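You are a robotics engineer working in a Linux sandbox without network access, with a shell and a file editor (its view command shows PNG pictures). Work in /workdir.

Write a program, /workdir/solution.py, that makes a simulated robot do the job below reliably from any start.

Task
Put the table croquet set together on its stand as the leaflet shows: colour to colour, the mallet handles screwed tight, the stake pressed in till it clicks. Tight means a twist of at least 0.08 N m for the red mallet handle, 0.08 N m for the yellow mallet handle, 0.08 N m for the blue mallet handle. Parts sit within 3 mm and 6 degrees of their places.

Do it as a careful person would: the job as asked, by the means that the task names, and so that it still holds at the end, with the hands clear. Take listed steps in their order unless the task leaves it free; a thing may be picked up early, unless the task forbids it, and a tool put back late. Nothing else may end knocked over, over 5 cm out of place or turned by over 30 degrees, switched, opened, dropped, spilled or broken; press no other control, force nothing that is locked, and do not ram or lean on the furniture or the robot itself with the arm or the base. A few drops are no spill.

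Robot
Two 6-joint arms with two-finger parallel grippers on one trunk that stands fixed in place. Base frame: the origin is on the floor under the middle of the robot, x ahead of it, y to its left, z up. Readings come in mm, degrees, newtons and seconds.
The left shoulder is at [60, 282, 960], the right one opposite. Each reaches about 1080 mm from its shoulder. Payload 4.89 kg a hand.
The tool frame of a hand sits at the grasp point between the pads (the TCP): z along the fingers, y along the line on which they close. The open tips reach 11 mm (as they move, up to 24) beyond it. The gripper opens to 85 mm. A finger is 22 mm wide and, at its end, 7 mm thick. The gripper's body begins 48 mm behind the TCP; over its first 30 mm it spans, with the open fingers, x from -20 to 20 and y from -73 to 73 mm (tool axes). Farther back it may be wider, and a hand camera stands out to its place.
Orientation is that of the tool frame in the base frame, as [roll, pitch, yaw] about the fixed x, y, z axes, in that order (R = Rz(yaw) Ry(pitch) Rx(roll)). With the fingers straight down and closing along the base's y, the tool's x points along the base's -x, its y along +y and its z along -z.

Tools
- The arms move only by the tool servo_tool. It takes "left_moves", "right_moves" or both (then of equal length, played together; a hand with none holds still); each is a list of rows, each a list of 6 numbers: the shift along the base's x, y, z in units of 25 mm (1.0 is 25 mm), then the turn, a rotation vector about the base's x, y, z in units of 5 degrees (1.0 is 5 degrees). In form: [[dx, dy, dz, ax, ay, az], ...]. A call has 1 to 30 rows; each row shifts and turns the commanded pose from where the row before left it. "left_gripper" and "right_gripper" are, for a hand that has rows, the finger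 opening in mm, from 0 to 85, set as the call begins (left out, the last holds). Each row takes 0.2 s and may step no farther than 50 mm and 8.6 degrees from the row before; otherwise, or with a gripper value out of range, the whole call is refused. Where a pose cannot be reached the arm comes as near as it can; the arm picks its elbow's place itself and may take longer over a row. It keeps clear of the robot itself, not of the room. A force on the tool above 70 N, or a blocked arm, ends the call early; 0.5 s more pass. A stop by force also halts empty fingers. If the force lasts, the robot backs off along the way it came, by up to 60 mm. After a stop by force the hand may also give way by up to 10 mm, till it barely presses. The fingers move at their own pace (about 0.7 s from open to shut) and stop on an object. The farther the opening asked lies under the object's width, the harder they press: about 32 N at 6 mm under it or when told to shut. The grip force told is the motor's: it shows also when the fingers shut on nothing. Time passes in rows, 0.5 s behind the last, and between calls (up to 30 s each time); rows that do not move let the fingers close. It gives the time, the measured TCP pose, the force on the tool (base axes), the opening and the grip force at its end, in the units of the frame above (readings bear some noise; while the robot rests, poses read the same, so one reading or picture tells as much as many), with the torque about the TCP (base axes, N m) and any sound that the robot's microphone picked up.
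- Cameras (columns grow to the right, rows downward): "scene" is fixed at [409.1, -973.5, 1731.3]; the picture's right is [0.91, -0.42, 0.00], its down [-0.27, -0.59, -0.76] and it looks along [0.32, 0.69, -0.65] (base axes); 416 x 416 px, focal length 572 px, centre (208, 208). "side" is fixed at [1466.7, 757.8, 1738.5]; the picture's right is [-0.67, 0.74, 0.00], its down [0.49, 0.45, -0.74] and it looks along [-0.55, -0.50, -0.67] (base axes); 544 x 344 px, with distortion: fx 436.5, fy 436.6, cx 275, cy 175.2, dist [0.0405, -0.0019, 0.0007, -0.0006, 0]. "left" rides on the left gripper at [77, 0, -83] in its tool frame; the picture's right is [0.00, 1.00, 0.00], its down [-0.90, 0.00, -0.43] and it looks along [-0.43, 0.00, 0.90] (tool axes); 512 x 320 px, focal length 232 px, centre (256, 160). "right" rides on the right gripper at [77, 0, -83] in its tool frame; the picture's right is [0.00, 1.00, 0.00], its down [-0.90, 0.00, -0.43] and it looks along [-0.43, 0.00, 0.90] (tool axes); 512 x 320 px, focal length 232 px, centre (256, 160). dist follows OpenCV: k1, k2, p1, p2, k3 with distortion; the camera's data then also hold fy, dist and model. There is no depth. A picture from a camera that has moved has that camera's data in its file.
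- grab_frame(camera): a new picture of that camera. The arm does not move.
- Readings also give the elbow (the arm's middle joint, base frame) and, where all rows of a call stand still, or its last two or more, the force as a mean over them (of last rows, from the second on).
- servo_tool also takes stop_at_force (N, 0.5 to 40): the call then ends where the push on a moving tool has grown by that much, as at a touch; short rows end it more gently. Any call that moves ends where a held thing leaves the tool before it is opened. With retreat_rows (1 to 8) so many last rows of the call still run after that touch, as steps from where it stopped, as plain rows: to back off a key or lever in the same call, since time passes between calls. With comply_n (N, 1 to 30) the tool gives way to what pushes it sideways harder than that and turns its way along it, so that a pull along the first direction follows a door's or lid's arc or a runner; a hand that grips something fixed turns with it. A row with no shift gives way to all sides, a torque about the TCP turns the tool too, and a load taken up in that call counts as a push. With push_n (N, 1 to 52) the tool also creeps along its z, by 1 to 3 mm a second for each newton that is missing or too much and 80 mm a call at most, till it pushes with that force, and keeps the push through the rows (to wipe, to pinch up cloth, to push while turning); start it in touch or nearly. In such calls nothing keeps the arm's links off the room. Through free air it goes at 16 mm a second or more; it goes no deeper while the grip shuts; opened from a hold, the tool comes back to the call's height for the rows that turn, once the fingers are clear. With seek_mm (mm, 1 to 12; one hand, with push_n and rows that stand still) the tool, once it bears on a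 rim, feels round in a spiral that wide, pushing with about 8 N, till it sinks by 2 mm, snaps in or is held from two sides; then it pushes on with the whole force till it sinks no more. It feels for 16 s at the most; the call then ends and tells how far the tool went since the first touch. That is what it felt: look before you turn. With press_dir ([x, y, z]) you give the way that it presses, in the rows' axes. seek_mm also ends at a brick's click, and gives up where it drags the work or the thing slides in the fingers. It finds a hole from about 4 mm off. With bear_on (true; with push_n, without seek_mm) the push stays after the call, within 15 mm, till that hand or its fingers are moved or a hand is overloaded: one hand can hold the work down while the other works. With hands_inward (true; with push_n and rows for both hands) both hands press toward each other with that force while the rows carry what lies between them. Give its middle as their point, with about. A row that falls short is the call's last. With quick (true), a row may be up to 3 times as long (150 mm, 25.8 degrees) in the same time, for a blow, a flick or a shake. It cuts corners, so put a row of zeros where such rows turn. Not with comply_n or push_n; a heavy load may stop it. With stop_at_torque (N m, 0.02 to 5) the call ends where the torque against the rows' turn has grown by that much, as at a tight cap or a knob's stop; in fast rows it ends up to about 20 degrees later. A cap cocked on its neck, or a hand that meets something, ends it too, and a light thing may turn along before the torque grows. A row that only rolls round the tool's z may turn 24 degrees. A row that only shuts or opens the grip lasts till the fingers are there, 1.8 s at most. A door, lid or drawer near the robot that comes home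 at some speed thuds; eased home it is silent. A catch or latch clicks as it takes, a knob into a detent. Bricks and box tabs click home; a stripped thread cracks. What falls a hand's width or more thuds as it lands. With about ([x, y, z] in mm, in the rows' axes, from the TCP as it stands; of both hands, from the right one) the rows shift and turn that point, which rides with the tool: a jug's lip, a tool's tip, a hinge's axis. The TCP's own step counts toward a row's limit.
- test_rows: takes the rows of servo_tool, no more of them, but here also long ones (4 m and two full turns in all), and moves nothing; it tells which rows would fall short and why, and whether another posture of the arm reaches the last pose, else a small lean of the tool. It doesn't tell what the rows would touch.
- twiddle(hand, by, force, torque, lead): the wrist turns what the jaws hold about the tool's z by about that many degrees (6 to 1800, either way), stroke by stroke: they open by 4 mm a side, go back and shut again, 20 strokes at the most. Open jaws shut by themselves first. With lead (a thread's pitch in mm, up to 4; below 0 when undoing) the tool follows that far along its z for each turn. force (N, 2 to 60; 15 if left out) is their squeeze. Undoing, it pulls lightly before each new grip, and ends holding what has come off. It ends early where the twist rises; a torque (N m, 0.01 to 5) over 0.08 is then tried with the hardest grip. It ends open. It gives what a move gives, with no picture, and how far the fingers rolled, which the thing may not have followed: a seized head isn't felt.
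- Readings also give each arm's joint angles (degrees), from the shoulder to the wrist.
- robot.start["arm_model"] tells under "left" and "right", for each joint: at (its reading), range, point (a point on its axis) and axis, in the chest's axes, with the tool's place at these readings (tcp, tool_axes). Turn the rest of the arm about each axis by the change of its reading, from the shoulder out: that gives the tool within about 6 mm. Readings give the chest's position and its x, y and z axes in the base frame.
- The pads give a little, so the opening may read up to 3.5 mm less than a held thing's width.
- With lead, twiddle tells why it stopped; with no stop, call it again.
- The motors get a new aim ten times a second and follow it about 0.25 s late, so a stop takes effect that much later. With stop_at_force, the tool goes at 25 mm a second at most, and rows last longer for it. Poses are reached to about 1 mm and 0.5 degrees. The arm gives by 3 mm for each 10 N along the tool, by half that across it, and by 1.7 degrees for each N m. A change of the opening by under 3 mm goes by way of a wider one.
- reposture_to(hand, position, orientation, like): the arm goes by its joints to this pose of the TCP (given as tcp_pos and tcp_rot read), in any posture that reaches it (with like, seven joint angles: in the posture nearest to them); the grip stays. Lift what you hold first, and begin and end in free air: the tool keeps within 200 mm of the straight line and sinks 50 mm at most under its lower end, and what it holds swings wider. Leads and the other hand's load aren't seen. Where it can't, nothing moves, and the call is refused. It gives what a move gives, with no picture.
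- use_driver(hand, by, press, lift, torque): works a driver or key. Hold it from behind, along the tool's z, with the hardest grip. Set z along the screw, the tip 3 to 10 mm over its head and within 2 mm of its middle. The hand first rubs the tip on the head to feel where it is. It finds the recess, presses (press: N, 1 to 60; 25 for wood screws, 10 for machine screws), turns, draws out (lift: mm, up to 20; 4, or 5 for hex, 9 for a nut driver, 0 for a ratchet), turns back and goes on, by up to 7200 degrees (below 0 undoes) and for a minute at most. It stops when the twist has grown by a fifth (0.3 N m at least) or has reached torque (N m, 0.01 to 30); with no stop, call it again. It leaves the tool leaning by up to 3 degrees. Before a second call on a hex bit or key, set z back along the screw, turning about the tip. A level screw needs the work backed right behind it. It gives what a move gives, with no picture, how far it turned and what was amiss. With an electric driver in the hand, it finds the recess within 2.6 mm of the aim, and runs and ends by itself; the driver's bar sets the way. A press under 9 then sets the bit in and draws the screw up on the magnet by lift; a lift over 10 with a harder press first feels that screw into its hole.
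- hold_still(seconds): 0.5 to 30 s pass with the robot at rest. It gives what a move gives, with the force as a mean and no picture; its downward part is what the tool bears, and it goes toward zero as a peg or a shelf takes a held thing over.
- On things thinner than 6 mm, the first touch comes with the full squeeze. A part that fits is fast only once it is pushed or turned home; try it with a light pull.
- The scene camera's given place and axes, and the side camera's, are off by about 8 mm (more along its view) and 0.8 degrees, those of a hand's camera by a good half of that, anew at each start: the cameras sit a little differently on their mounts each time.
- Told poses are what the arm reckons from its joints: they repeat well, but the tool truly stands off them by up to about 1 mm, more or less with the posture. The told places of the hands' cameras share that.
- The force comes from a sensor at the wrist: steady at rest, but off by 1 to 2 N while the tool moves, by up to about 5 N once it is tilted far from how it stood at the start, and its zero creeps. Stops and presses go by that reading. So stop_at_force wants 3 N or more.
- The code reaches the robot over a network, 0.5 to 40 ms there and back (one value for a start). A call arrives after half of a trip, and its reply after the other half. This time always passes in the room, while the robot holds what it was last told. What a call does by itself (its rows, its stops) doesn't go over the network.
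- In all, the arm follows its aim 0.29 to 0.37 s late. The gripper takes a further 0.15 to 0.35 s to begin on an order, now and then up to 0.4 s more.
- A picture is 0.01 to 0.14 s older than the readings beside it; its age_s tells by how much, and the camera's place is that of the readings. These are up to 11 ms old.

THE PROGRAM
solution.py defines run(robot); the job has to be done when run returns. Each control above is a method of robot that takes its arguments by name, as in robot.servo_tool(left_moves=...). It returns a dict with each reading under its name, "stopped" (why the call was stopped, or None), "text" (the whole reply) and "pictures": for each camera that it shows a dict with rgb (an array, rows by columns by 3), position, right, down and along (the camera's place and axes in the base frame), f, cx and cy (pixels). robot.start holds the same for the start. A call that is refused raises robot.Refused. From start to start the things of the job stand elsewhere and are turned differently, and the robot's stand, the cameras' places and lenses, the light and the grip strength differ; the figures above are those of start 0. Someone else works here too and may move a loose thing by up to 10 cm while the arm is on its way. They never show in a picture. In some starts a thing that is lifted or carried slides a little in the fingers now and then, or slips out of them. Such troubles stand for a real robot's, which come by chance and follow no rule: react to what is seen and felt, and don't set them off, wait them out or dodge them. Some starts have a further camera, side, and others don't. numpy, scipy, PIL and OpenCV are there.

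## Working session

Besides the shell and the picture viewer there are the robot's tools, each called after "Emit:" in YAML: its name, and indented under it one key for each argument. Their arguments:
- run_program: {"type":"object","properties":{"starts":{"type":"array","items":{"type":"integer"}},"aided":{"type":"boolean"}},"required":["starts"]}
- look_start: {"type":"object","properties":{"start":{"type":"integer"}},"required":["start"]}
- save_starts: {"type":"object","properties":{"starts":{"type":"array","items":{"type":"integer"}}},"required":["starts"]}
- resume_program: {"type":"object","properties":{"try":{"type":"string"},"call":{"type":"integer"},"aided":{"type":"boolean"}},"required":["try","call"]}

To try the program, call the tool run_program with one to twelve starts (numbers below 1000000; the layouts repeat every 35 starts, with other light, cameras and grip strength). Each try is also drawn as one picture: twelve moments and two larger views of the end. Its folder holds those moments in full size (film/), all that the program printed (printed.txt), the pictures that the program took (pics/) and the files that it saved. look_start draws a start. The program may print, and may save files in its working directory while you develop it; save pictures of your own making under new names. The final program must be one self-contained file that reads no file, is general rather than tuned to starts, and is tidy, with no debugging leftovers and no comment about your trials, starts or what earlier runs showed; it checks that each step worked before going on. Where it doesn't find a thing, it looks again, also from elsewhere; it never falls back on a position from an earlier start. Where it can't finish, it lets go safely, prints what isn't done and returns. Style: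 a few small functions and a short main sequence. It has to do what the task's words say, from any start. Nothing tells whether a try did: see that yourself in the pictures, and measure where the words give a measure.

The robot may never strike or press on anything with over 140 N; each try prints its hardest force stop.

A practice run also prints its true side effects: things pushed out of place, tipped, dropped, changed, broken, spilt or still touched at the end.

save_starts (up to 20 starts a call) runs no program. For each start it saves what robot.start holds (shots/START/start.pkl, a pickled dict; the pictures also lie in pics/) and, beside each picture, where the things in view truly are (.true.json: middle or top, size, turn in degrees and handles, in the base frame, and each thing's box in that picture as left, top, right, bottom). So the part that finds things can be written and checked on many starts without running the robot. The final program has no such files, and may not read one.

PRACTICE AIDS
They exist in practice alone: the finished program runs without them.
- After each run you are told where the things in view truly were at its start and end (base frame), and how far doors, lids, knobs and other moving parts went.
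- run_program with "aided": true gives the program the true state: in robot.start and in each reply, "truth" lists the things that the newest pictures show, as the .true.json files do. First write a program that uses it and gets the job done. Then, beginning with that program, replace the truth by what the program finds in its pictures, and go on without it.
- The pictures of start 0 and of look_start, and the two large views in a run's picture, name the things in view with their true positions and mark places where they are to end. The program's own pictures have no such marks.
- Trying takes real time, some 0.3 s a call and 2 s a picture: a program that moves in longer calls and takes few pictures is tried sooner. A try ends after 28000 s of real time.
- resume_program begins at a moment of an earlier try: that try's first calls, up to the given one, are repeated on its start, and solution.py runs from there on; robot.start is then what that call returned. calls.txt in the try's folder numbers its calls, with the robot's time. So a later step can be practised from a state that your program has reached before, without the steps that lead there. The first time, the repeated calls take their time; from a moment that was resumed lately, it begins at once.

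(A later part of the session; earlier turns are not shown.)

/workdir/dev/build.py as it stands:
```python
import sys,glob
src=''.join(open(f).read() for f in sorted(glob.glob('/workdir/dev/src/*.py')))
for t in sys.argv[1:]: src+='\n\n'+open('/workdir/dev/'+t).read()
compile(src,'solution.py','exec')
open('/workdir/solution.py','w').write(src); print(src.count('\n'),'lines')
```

```bash
cd /workdir/dev; cat src/e_job.py
```

```text
# ------------------------------------------------------------------ taking and placing

LIFT, BACK = 45, 70
PLAY = {"hoop": 18, "stand": 12}    # how much wider than a part the fingers let go, where that is not 8
SINK = {"head": (3, 7, 8), "ball": (1, 4, 5), "handle": (-2, 2.5, 4), "hoop": (2, 11, 8), "stake": (-4, 9, 20)}
# over a part's seat: the height to lower it to, the height from which it is in, and the force to stop at


def fallen(bench, part):
    return not upright(part.pose) and not bench.holder()


def nested(bench, part):
    """Whether a loose head lies about its cradle, from whose colour it does not stand out."""
    return part.kind == "head" and not bench.holder() and norm(part.centre() - part.centre(bench.seat(part))) < 30


def best_tool(bench, arm, part, pose, hold, opening, ignore=(), roll=0):
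    """The cheapest way to have a hold on a part at a pose, the hand turned to near a roll, as cost and twin."""
    tools = pose @ part.twins @ hold
    stages = np.stack([tools, tools @ shift(z=-BACK / 2), tools @ shift(z=-BACK), shift(z=LIFT) @ tools], 1)
    if bench.holder() not in (None, arm, *ignore):      # out of the other hand, it is not lifted
        stages[:, 3] = tools
    strain = arm.strain(stages.reshape(-1, 4, 4)).reshape(-1, 4).max(1)
    cost = 8 * strain + angle(tools[:, :3, 2], -UP) / 7 + abs(arm.roll(tools) - roll) / 40
    cost += 25 * sum((1 - norm(tools[:, :3, 3] - place, axis=1) / 40).clip(0) for place in bench.misses)
    cost[strain >= 1] = np.inf
    lowest = part.points(pose)[:, 2].min() + BOARD * (part.kind == "ball")      # a ball may lie against a board's edge
    floor = TABLE + 20 if part is bench.stand else np.clip(lowest, TABLE, TABLE + BOARD)
    usable = np.isfinite(cost)
    if usable.any():
        gap = bench.clearance(arm, stages[usable].reshape(-1, 4, 4), opening, [part, *ignore], floor, False)
        gap = gap.reshape(-1, 4).min(1)
        cost[usable] += np.where(gap > 0, 1.5 * (10 - gap).clip(0), np.inf)
    return cost.min(), part.twins[cost.argmin()]


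def placing(bench, arm, part, goal, hold, width):
    """The cheapest way to put a part at a goal with a hold, as cost and twin. What stands on the stand goes along with it."""
    riders = [other for other in bench.parts if other.mounted and part is bench.stand]
    return best_tool(bench, arm, part, goal, hold, width + PLAY.get(part.kind, 8), [bench.other(arm), *riders])


def choices(bench, part, goal):
    """The ways to take a part next, as (cost, arm, hold, width, roll at the goal): best such as lead there, else catches."""
    giver = bench.holder()
    arms, ways = [arm for arm in bench.arms if arm is not giver], []
    for arm, (hold, width, cost) in itertools.product(arms, [] if fallen(bench, part) else part.grips):
        effort, twin = placing(bench, arm, part, goal, hold, width)
        if np.isfinite(effort):
            ways.append((cost + effort, arm, hold, width, arm.roll((goal @ twin @ hold)[None])[0]))
    if not (giver and ways):
        ways += [(cost + 100, arm, hold, width, 0) for arm in arms for hold, width, cost in part.catches]
    return sorted(ways, key=lambda way: way[0])


def plan(bench, part, ways):
    """The arm, the hold, the width and the finger opening with which a part is best taken, or None."""
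    best = np.inf, None
    for (cost, arm, hold, width, roll), play in itertools.product(ways, (8,) if fallen(bench, part) else (18, 8)):
        cost += (18 - play) / 2 + norm(part.centre() - arm.base) / 50
        if cost < best[0]:
            taking, twin = best_tool(bench, arm, part, part.pose, hold, width + play, roll=roll)
            best = min(best, (cost + taking, (arm, twin @ hold, width, width + play)), key=lambda option: option[0])
    return best[1]


def hold_out(bench, giver, ways):
    """Hold a part out low over the table, leaning toward the other hand, so that this can take it in one of some ways."""
    part, hold = giver.load
    taker = bench.other(giver)
    points = bench.random.uniform((680, -300, 850, 10, -45, 0), (800, 300, 1080, 80, 15, 360), (4000, 6))
    tools = fold(points * (1, 1, 1, -giver.sign, 1, 1))
    holds = np.array([twin @ way[2] for way in ways[:12] for twin in part.twins[::1 + len(part.twins) // 12]])
    takes = (tools[:, None] @ inv(hold) @ holds).reshape(-1, 4, 4)
    hard = taker.strain(takes) + angle(takes[:, :3, 2], np.array([0.3, -0.6 * taker.sign, -0.74])) / 60
    cost = 2 * giver.strain(tools) + hard.reshape(len(tools), -1).min(1) + points[:, 2] / 150 + abs(points[:, 1]) / 500
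    best = np.argsort(cost)[:800]
    clear = np.minimum(bench.clearance(giver, tools[best], giver.opening) - 30, 1 - giver.strain(tools[best])) > 0
    for tool in tools[best[clear][:20]]:
        part.pose = tool @ inv(hold)
        if plan(bench, part, ways[:12]):
            bench.travel(giver, tool)
            return see_load(giver, giver.view())
    raise Trouble("it cannot be handed over")


def approach(bench, part, goal):
    """Bring a suitable hand in front of a part, and see that the part lies as was thought. Gives the plan."""
    giver = bench.holder()
    if fallen(bench, part):
        locate(bench, part)
    for attempt in range(6):
        ways = choices(bench, part, goal)
        if giver and (attempt == 0 or not plan(bench, part, ways)):
            hold_out(bench, giver, ways)
        chosen = plan(bench, part, ways)
        if chosen:
            arm, hold, _, opening = chosen
            bench.travel(arm, part.pose @ hold @ shift(z=-BACK), opening)
            study(bench, arm.view(), part)
            if max(map(norm, step(arm.pose @ shift(z=BACK), part.pose @ hold))) < 9 + 3 * attempt:
                return chosen
        elif not giver:
            if attempt > 1:
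                break
            locate(bench, part)
    raise Trouble("no way was found to take it")


def study(bench, view, part):
    """Take from a close picture how a part lies."""
    giver = bench.holder()
    if nested(bench, part):
        part.pose = fit([view], part, part.pose, part.pose, (2, 4, 0, 0, 0, 3))[0]
    elif giver or fallen(bench, part):
        part.pose = fit([view], part, part.pose, shift(*part.centre()), (2, 2, 2 if giver else 0.5, 0.4, 0.4, 0.4), (7, 4, 2))[0]
    else:
        see(bench, view, part)
    if giver:
        giver.load = part, inv(part.pose) @ giver.pose


def grasp(bench, part, goal):
    """Close the fingers on a part. Gives the arm, its hold, and the weight that it felt with the hand empty."""
    for _ in range(2):
        arm, hold, width, opening = approach(bench, part, goal)
        tool = part.pose @ hold
        arm.line(tool @ shift(z=-40))
        tare = arm.weight
        flat = part.kind == "hoop" and fallen(bench, part) and abs(hold[1, 3]) > 20     # then the tips go down till they touch
        touched = arm.line(tool @ shift(z=7 * flat), stop_at_force=6)["stopped"]
        if norm(step(arm.pose, tool)[0]) < (7.5 if flat and not touched else 5):
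            if tare - arm.weight > 2.5 and not fallen(bench, part):     # closing would drag what the tips rest on
                arm.line(arm.pose @ shift(z=-3))
            if arm.clasp(width, bool(flat and touched)):
                return arm, inv(part.pose) @ arm.pose, tare
        bench.misses.append(tool[:3, 3])
        withdraw(arm, opening)
    raise Trouble("the fingers did not close on it")


def withdraw(arm, opening):
    """Let go and draw the hand straight back."""
    arm.load = None
    arm.grip(opening)
    arm.settle(arm.pose @ shift(z=-BACK), within=5)


def take(bench, part):
    """Take a part out of the other hand, or lift it from where it lies, making sure that nothing comes along."""
    giver = bench.holder()
    arm, hold, tare = grasp(bench, part, bench.seat(part))
    arm.load, tool = (part, hold), arm.pose
    if giver:
        withdraw(giver, giver.width + 18)
        return bench.park(giver)
    arm.line(shift(z=28) @ tool, pace=10)
    if arm.weight - tare > 2.7:
        arm.line(tool, pace=5, stop_at_force=8)
        withdraw(arm, arm.width + 8)
        raise Trouble("it is stuck")
    arm.line(shift(z=LIFT) @ tool)


def pick(bench, part):
    """Get a part into a hand that can put it in its seat. Gives the arm."""
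    for _ in range(4):
        arm = bench.holder()
        if arm and arm.load[1][2, 2] < -0.4:
            cost, twin = placing(bench, arm, part, bench.seat(part), arm.load[1], arm.width)
            if np.isfinite(cost):
                arm.load = part, twin @ arm.load[1]
                return arm
        take(bench, part)
    raise Trouble("its place cannot be reached")


def sound(bench, arm):
    """Feel how far a hoop has slid down in the fingers, by setting its legs on the stand beside their holes."""
    part, hold = arm.load
    tool = bench.seat(part) @ shift(y=-10) @ hold
    arm.line(shift(z=LIFT) @ tool)
    arm.line(shift(z=-10) @ tool, pace=3, stop_at_force=4)
    arm.load = part, shift(z=arm.pose[2, 3] - tool[2, 3]) @ hold
    arm.line(shift(z=LIFT) @ arm.pose)


def line_up(bench, arm, part):
    """Bring a held part over its seat, looking at both. Gives the tool's pose at the seat."""
    sounded = False
    beside = shift(y=-10 * (part.kind == "hoop"))       # in line with the other hoops, its tip would not show against them
    for attempt in range(7):
        hold = arm.load[1]
        above = shift(z=LIFT) @ bench.seat(part) @ beside @ hold
        off = max(map(norm, step(arm.pose, above)))
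        if attempt and off < 3:
            return bench.seat(part) @ hold
        if off > 25:
            bench.travel(arm, above)
        else:
            arm.line(above)
        view = arm.view()
        see_load(arm, view)
        see(bench, view, bench.stand)
        if part.kind == "hoop" and abs(arm.load[1][0, 3] - hold[0, 3]) > 2.2 and not sounded:   # a picture does not tell down from along
            sound(bench, arm)
            sounded = True
    raise Trouble("it could not be lined up with its place")


def place(bench, arm, part):
    """Lower a held part into its seat and let go. Where it stands on the rim, look again, then try a little to each side."""
    height, entered, force = SINK[part.kind]
    for aside in ((0, 0), (0, 0), (1.8, 0), (-1.8, 0), (0, 1.8), (0, -1.8)):
        tool = line_up(bench, arm, part)
        tool[:3, 3] += bench.stand.pose[:3, :2] @ aside
        arm.settle(shift(z=22) @ tool)
        weight = arm.weight
        part.clicked = "snap" in arm.line(shift(z=height) @ tool, pace=4, stop_at_force=force)["text"]
        perched = part.kind == "head" and weight - arm.weight > 2.5     # one end bears on the rim while the other sinks
        if arm.pose[2, 3] - tool[2, 3] < entered and not perched:
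            part.pose, part.mounted = bench.seat(part), True
            return withdraw(arm, arm.width + PLAY.get(part.kind, 8))
        arm.line(shift(z=22) @ tool)
    raise Trouble("it did not go in")


def put_down(bench, arm):
    """Lower what a hand holds onto a free spot of the table, and let go."""
    part, hold = arm.load
    depth = max(24, part.points(inv(hold))[:, 2].max())
    spots = table_grid(5).reshape(-1, 3)
    tools = np.tile(DOWN, (len(spots), 1, 1))
    tools[:, :3, 3] = spots + (depth + 60) * UP
    merit = bench.room.ravel().clip(max=110) * ~over(bench.stand.pose, spots, 70) - abs(spots[:, 1]) / 20 - 100 * arm.strain(tools)
    bench.travel(arm, tools[merit.argmax()])
    arm.line(shift(z=-68) @ arm.pose, stop_at_force=4)
    withdraw(arm, arm.width + 18)
    part.pose = None


def hole_up(bench, part):
    return any(shows_hole(view, part.pose) for view in locate(bench, part)) and upright(part.pose)


def tip_over(bench, part):
    """Take a head by its ends, tip it over its edge and let it settle on its next face."""
    before, after = (hold for hold, _, _ in grips((0, 0, 0), 90, 66, (13,), (-15, 45)))
    arm = bench.nearest_arm(part.centre())
    cost, twin = best_tool(bench, arm, part, part.pose, after, 84)
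    if not np.isfinite(cost) or not upright(part.pose):
        raise Trouble("it cannot be rolled where it lies")
    pose = part.pose @ twin
    bench.travel(arm, pose @ before @ shift(z=-BACK), 84)
    if not arm.line(pose @ before, stop_at_force=6)["stopped"] and arm.clasp(66):
        arm.line(shift(z=10) @ pose @ before)
        arm.line(shift(z=10) @ pose @ after)
        arm.line(pose @ after, pace=3, stop_at_force=4)
    withdraw(arm, 84)


def turn_up(bench, part):
    """See that a loose head lies free, its hole on top. If not, lay it on the open table and roll it face by face."""
    if nested(bench, part):
        yaw = np.degrees(np.arctan2(part.pose[1, 0], part.pose[0, 0]))
        part.pose = shift(*part.centre()[:2], bench.seat(part)[2, 3]) @ turn(z=yaw)
    elif hole_up(bench, part):
        return
    take(bench, part)
    put_down(bench, bench.holder())
    survey(bench, [part])
    for _ in range(6):
        if hole_up(bench, part):
            return
        tip_over(bench, part)
    raise Trouble("its hole was not found")


# ------------------------------------------------------------------ the stand

def overreach(bench, part, stands):
    """For poses of the stand, how hard it is to get at a part's seat: 0 is easy, 1 or more can hardly be done."""
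    def easiest(arms, grips):
        twins = spins(min(len(part.twins), 8))
        holds = np.array([twin @ hold for hold, _, cost in grips if cost <= 2 for twin in twins])
        if part.kind in ("hoop", "stake"):      # the camera and the wrist have to stay away from the handles
            holds = holds[carried(holds, np.array([[82, 0, -93.0], [0, 0, -150]]))[..., 1].max(1) < 60]
        tools = (stands[:, None] @ part.seat @ holds @ shift(z=-BACK)).reshape(-1, 4, 4)
        return np.min([(arm.strain(tools) + angle(tools[:, :3, 2], -UP) / 60).reshape(len(stands), -1) for arm in arms], (0, 2))

    hard = easiest([bench.nearest_arm(part.centre())], part.grips)
    return np.maximum(hard, easiest(bench.arms, part.touches)) if part.touches else hard


def best_slide(bench, parts):
    """Poses along a free way over the table that brings some parts' seats into easier reach; none if there is no such way."""
    moves = np.array(list(itertools.product(range(-180, 41, 15), range(-180, 181, 15), range(-63, 64, 9))), float)
    ways = np.array([[shift(*move[:2] * share) @ bench.stand.pose @ turn(z=move[2] * share) for share in (0.25, 0.5, 0.75, 1)]
                     for move in moves])
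    rim = np.array([(u, v, 0) for u in np.linspace(-135, 135, 19) for v in np.linspace(-77, 77, 11)])
    free = (sample(bench.room, (carried(ways, rim)[..., 1::-1] - WORK_AREA[0, ::-1]) / 5) > 7).all((1, 2))
    ends = np.array([bench.stand.pose, *ways[free, -1]])
    hard = {part: overreach(bench, part, ends).clip(0.4) for part in bench.known() if not part.mounted}
    cost = 200 * np.max([hard[part] for part in parts if part in hard], 0) + 60 * np.max(list(hard.values()), 0)
    best = np.argmin(cost + np.r_[-15, abs(moves[free]) @ (0.1, 0.1, 0.25)])
    return ways[free][best - 1] if best else []


def bring_stand_near(bench, part):
    """Slide the stand over the table while seats are beyond reach; for the last time before the handles go in."""
    for _ in range(3):
        parts = [other for other in bench.known() if not other.mounted and part.kind in (other.kind, "handle")]
        if max(overreach(bench, other, bench.stand.pose[None])[0] for other in parts) < 0.8:
            return
        survey(bench, [part])
        way = best_slide(bench, parts)
        if not len(way):
            return
        arm, hold, _ = grasp(bench, bench.stand, way[-1])
        for pose in way:
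            if arm.line(pose @ hold, pace=6, stop_at_force=25)["stopped"]:
                break
        bench.set_stand(arm.pose @ inv(hold))
        withdraw(arm, arm.width + PLAY["stand"])
        see(bench, arm.view(), bench.stand)


# ------------------------------------------------------------------ finishing

def confirm(bench, part):
    """Make sure that a part is in its seat, from where a hand is or else from a new place. Gives its pose in the seat's frame."""
    point = part.centre(bench.seat(part))
    for arm in bench.arms:
        if norm(arm.pose[:3, 3] - point) < 130:
            with contextlib.suppress(Trouble):
                return check(bench, arm.view(), part)
    return check(bench, bench.look(bench.nearest_arm(point), point, 200), part)


def hover(bench, part):
    """Bring a hand over a part on the stand, to work on it. Gives the arm and its pose in the seat's frame."""
    options = []
    for arm, (hold, opening, cost) in itertools.product(bench.arms, part.touches):
        effort, twin = best_tool(bench, arm, part, bench.seat(part), hold, opening)
        options.append((effort + cost + 5 * (norm(arm.pose[:3, 3] - part.centre()) > 250), arm, twin @ hold, opening))
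    cost, arm, hold, opening = min(options, key=lambda option: option[0])
    if not np.isfinite(cost):
        raise Trouble("no hand can get at it")
    bench.travel(arm, bench.seat(part) @ hold @ shift(z=-BACK), opening)
    return arm, hold


def screw_tight(bench, part):
    """Turn a handle home till the twist has risen well over what is asked."""
    arm, hold = hover(bench, part)
    height = check(bench, arm.view(), part)[2, 3]
    arm.line(shift(z=height) @ bench.seat(part) @ hold, stop_at_force=6)
    for _ in range(4):
        stopped = arm.call("twiddle", hand=arm.side, by=720, force=20, lead=3, torque=0.13)["stopped"] or ""
        if stopped:
            break
    withdraw(arm, 34)
    twist = re.search(r"([\d.]+) N m", stopped)
    tight = float(twist[1]) >= 0.1 if twist else "torque asked" in stopped
    if check(bench, arm.view(), part)[2, 3] > -4.5 or not tight:
        raise Trouble(f"it is not screwed home ({stopped})")


def straighten(bench, part):
    """Nudge the top of a leaning hoop just past upright, where it stays."""
    arm, hold = hover(bench, part)
    push, before = 12.8, 0
    for _ in range(7):
        lean = np.degrees(check(bench, arm.view(), part)[1, 2])
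        if abs(lean) < 3:
            return
        push += 0.9 * np.sign(lean * before)
        seat, before = bench.seat(part), lean
        arm.line(seat @ hold, stop_at_force=4)
        arm.line(seat @ shift(y=-push * np.sign(lean)) @ hold, pace=2)
        arm.line(seat @ hold, pace=3)
        arm.line(seat @ hold @ shift(z=-BACK))
    raise Trouble("it still leans")


def press_home(bench, part):
    """Press on the stake's top with closed fingers, unless it has clicked already."""
    if not part.clicked:
        confirm(bench, part)
        arm, hold = hover(bench, part)
        seat = bench.seat(part)
        part.clicked = "snap" in arm.line(shift(z=-12) @ seat @ hold, pace=4, stop_at_force=25)["text"]
        arm.line(seat @ hold @ shift(z=-BACK))
    if confirm(bench, part)[2, 3] > 2 and not part.clicked:
        raise Trouble("it did not click")


FINISH = {"head": confirm, "ball": confirm, "handle": screw_tight, "hoop": straighten, "stake": press_home}


# ------------------------------------------------------------------ the job

PATIENCE = 10   # failures after which a part is given up


def install(bench, part):
    """Bring one part from wherever it is to its finished state."""
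    if part.pose is None:
        survey(bench, [part] if bench.room is not None else bench.parts)
    if not part.mounted:
        if nested(bench, part) or part.kind == "head" and part.failures and not bench.holder():
            turn_up(bench, part)
        if part.kind in ("head", "ball", "handle") and not bench.holder():
            bring_stand_near(bench, part)
        place(bench, pick(bench, part), part)
    FINISH[part.kind](bench, part)
    part.done = True


def recover(bench, part):
    """After a failure, take a fresh look. A part that is still held gets one more try before it is put down."""
    arm = bench.holder()
    if arm and part.failures % 2:
        return see(bench, bench.look(arm, bench.stand.centre(), 330), bench.stand)
    if arm:
        put_down(bench, arm)
    survey(bench, [part])


def attempt(step, name, *arguments):
    """Do a step and tell whether it worked."""
    try:
        step(*arguments)
    except Trouble as trouble:
        print(f"{name}: {trouble}")
        return False
    return True


def next_part(bench):
    """The first part of the leaflet that is still to do and not given up. A handle needs its head."""
    places = [tuple(part.seat[:2, 3]) for part in bench.parts]
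    return next((part for part, spot in zip(bench.parts, places) if not part.done and part.failures < PATIENCE
                 and (part.kind != "handle" or bench.parts[places.index(spot)].done)), None)


def inspect(bench):
    """Look at the stand from two sides, and put each part that seems amiss back on the list."""
    middle = bench.stand.pose[:3, 3] + 60 * UP
    views = [bench.look(bench.nearest_arm(middle), middle, 300, yaw) for yaw in (-75, 75)]
    see(bench, views[0], bench.stand)
    for part in bench.parts:
        if part.done and part.kind != "head":       # a handle that stands right tells of its head
            pose, score = in_seat(bench, views, part)
            part.done = score > SURE and angle(pose[:3, 2], UP) < 3.5


def assemble(bench):
    while part := bench.holder().load[0] if bench.holder() else next_part(bench):
        if not attempt(install, part.name, bench, part):
            part.failures += 1
            attempt(recover, part.name, bench, part)
            part.failures += 3 * (part.pose is None)    # it has been looked for from many places
        if part.failures >= PATIENCE and bench.holder():
            withdraw(bench.holder(), 85)


def run(robot):
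    bench = Bench(robot)
    assemble(bench)
    for _ in range(3):
        if any(part.done for part in bench.parts) and attempt(inspect, "inspection", bench) and not next_part(bench):
            break
        assemble(bench)
    for arm in bench.arms:
        attempt(bench.park, f"{arm.side} arm", arm)
    missing = [part.name for part in bench.parts if not part.done]
    print("Not done: " + ", ".join(missing) if missing else "The set is together.")
```

```bash
cd /workdir/dev; python3 build.py; python3 - <<'E'
import ast,re,collections
src=open('/workdir/solution.py').read()
t=ast.parse(src)
names=collections.Counter(re.findall(r'[A-Za-z_]\w*',src))
for n in ast.walk(t):
    if isinstance(n,(ast.FunctionDef,ast.ClassDef)) and names[n.name]<2: print('unused def',n.name)
    if isinstance(n,ast.Import):
        for a in n.names:
            if names[a.asname or a.name]<2: print('unused import',a.name)
    if isinstance(n,ast.ImportFrom):
        for a in n.names:
            if names[a.asname or a.name]<2: print('unused import',a.name)
    if isinstance(n,ast.FunctionDef):
        st={x.id for x in ast.walk(n) if isinstance(x,ast.Name) and isinstance(x.ctx,ast.Store)}|{a.arg for a in n.args.args}
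        ld={x.id for x in ast.walk(n) if isinstance(x,ast.Name) and isinstance(x.ctx,ast.Load)}
        u=st-ld-{'_','self'}
        if u: print(n.name,'unused',u)
for n in t.body:
    if isinstance(n,ast.Assign):
        for x in ast.walk(n.targets[0]):
            if isinstance(x,ast.Name) and names[x.id]<2: print('unused const',x.id)
print(max(len(l) for l in src.splitlines()), sum(len(l)>130 for l in src.splitlines()))
E
cat /workdir/runs/038_start250/printed.txt | tail -60 | cut -c1-220; ls /workdir/runs/038_start250
```

```text
1521 lines
unused def run
141 18
The set is together.
calls.txt
dev.log
film
film.png
log.pkl
pics
printed.txt
solution.py
```

```bash
cd /workdir/dev; cat tail_log.py tail_job.py | head -150; cat g.sh f.sh
```

```text
# ---- DEV logging
import pickle as _pk, time as _time, traceback as _tb
np.set_printoptions(suppress=True, precision=1, linewidth=220)
_LOG = dict(views=[], notes=[]); _F = open('dev.log', 'w', buffering=1); _T0 = _time.time()
def note(*a): print(*a, file=_F)
class Spy:
    def __init__(s, robot): s.robot, s.start, s.Refused, s.n, s.truth = robot, robot.start, robot.Refused, 0, robot.start.get('truth')
    def __getattr__(s, name):
        def call(**kw):
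            s.n += 1
            try: r = getattr(s.robot, name)(**kw)
            except s.robot.Refused as e: note('   REFUSED', name, e); raise
            h = kw.get('hand') or kw.get('camera') or ('left' if 'left_moves' in kw else 'right')
            if name == 'grab_frame':
                s.truth = r.get('truth'); note(f'   #{s.n} pic {len(_LOG["views"])} {h}')
            else:
                opt = {k: (len(v) if 'moves' in k else round(v, 2) if isinstance(v, float) else v) for k, v in kw.items() if k != 'hand'}
                extra = [l[:200] for l in r['text'].split('\n') if l and not l.startswith(('t:', 'left_', 'right_', 'chest', 'left joints', 'right joints'))]
                note(f'   #{s.n} t{r["t"]:.0f}', '' if name == 'servo_tool' else name, *[f'{k}={v}'.replace('left_', 'L').replace('right_', 'R') for k, v in opt.items()], '->', r[h + '_tcp_pos'], [round(x) for x in r[h + '_tcp_rot']], 'F', r[h + '_force'], 'o', r[h + '_opening'], *extra)
            return r
        return call
_view = Arm.view
def _logged_view(self):
    v = _view(self)
    pic = self.readings['pictures'][self.side]
    v.index = len(_LOG['views'])
    _LOG['views'].append(dict(pic={k: pic[k] for k in ('rgb', 'position', 'right', 'down', 'along', 'f', 'cx', 'cy')}, tool=self.pose, opening=self.opening, mount=self.mount, tint=self.tint, side=self.side,
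                              truth=self.robot.truth, load=self.load and (self.load[0].name, self.load[1]), poses={p.name: p.pose for p in [_B[0].stand, *_B[0].parts]}))
    return v
Arm.view = _logged_view
_B = []
_init = Bench.__init__
def _bench_init(self, robot): _init(self, robot); _B.append(self)
Bench.__init__ = _bench_init
def logged(main):
    def run(robot):
        try: main(Spy(robot))
        except _Abort: pass
        except Exception: note(_tb.format_exc()); print(_tb.format_exc()[-600:])
        finally:
            note('real time', round(_time.time() - _T0), 'cpu', round(_time.process_time()))
            _LOG['mounts'] = {a.side: a.mount for a in _B[0].arms}
            _pk.dump(_LOG, open('log.pkl', 'wb'))
    return run
def _tname(part): return {'ball': part.name.replace('ball', 'croquet ball'), 'hoop': 'wire hoop', 'stake': 'striped stake', 'stand': 'croquet stand'}.get(part.kind, part.name)
def _err(part, pose=None):
    pose = part.pose if pose is None else pose
    if pose is None: return 'NONE'
    T = _B[0].left.robot.truth; c = part.centre(pose) + (0, 0, 8 * (part.kind == 'stand')); C = [t for t in T or [] if t['name'] == _tname(part)]
    tilt = round(float(angle(pose[:3, 2], UP)), 1)
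    if not C: return f'at {c} tilt {tilt}'
    t = min(C, key=lambda t: norm(c - t['centre'])); yaw = (np.degrees(np.arctan2(pose[1, 0], pose[0, 0])) - t['yaw'] + 90) % 180 - 90
    return f'at {c.round()} err {c - t["centre"]}' + (f' tilt {tilt}/{t["tilt"]}' if part.kind not in ('ball', 'stand') else '') + (f' dyaw {yaw:.1f}' if part.kind in ('head', 'hoop', 'stand') else '')
_scores = []
_likeliest = likeliest
def likeliest(views, part, poses, *m):
    r = _likeliest(views, part, poses, *m); _scores.append(round(float(r[1]), 2)); return r
def _wrap(name, after):
    f = globals()[name]
    def g(*a, **k):
        n = len(_scores); t = _time.process_time()
        try: r = f(*a, **k)
        except Trouble as e: note(name, 'TROUBLE', e, _scores[n:][-8:]); raise
        s = after(r, _scores[n:], *a)
        if s: note(name, s, f'[{_time.process_time() - t:.1f}s]' if _time.process_time() - t > 2 else '')
        return r
    globals()[name] = g
_wrap('see', lambda r, s, b, v, p: f'{p.name} {s} {_err(p)}')
_wrap('see_load', lambda r, s, a, v: f'{s} {_err(a.load[0])} hold {a.load[1][:3, 3]}')
_wrap('search', lambda r, s, b, v, p: f'{p.name} {s} ' + ('' if r[0] is None else str(p.centre(r[0]).round()) + ' tilt %.0f' % angle(r[0][:3, 2], UP)))
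_wrap('calibrate', lambda r, s, b, a, f: f'{a.side} {a.mount[:3, 3]} {step(np.eye(4), a.mount)[1].round(2).tolist()}')
_wrap('plan', lambda r, s, b, p, g: f'{p.name} {r[0].side} hold {r[1][:3, 3]} z {r[1][:3, 2].round(2).tolist()} w {r[2]} o {r[3]}' if r else f'{p.name} NO PLAN of {len(g)}')
_wrap('leg_tip', lambda r, s, v, p: f'{r}')
_wrap('hold_out', lambda r, s, b, g, w: f'{g.side} {g.pose[:3, 3]} z {g.pose[:3, 2].round(2).tolist()}')
_wrap('study', lambda r, s, b, v, p: (b.holder() or fallen(b, p)) and f'{p.name} {_err(p)}')
_wrap('locate', lambda r, s, b, p: f'{p.name} {_err(p)}')
_wrap('grasp', lambda r, s, b, p, g: f'{p.name} tare {r[2]:.1f} o {r[0].opening}')
_wrap('put_down', lambda r, s, b, a: f'{a.side}')
_wrap('best_slide', lambda r, s, b, p: f'{len(r) and step(b.stand.pose, r[-1])}')
_wrap('in_seat', lambda r, s, b, v, p: (r[1] > 0.2 or p.mounted) and f'{p.name} {s} {(inv(b.seat(p)) @ r[0])[:3, 3]} lean {np.degrees((inv(b.seat(p)) @ r[0])[1, 2]):.1f} {_err(p, r[0])}')
class _Abort(Exception): pass
_fails = []
_MAXFAIL = 9
def _count(name):
    f = globals()[name]
    def g(bench, part):
        note('=====', name, getattr(part, 'name', ''), 'real', round(_time.time() - _T0))
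        try: f(bench, part)
        except Trouble as e:
            note('FAILED', e); _fails.append(e)
            if len(_fails) >= _MAXFAIL: print('ABORT', e); raise _Abort()
            raise
    globals()[name] = g
_count('install'); _count('survey'); _count('recover')
run = logged(run)
_wrap('sound', lambda r, s, b, a: f'hold {a.load[1][:3, 3]}')
_wrap('hole_up', lambda r, s, b, p: f'{p.name} {r}')
_wrap('tip_over', lambda r, s, b, p: f'{p.name}')
#!/bin/bash
# g.sh run 'part name' : the lines of that part's installs, compact
awk -v p="$2" '/^===== install/{on=index($0,p)>0} on && ($0!~/^   #/ || $0~/stopped|thud|pic/) && ($0!~/^(search|in_seat)/ || index($0,p)>0) && $0!~/^see stand|^calibrate|^===== (survey|recover)|^leg_tip/ {print NR": "$0}' /workdir/runs/$1/dev.log | sed 's/np.float64//g; s/array//g; s/mallet //; s/  */ /g; s/\[ /[/g; s/, /,/g; s/stop_at_force/sf/; s/moves=//; s/gripper=/g/; s/stopped in row.*force on the tool changed.*/STOP/; s/stopped in row.*left the tool.*/LEFT/' | awk '/ pic [0-9]+/{p=p" "$4; next} {if(p!=""){printf "(pic%s) ",p; p=""} print}' | uniq -f1 | cut -c1-${W:-170}
#!/bin/bash
# f.sh run range [quiet]
sed -n "$2p" /workdir/runs/$1/dev.log | sed 's/np.float64//g; s/array//g; s/mallet //; s/  */ /g; s/\[ /[/g; s/, /,/g; s/stop_at_force/sf/; s/moves=//; s/gripper=/g/' | awk -v q="$3" 'q==""||$0!~/^ #/||$0~/pic|stop|heard|twiddle/' | cut -c1-${W:-170}; echo
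```

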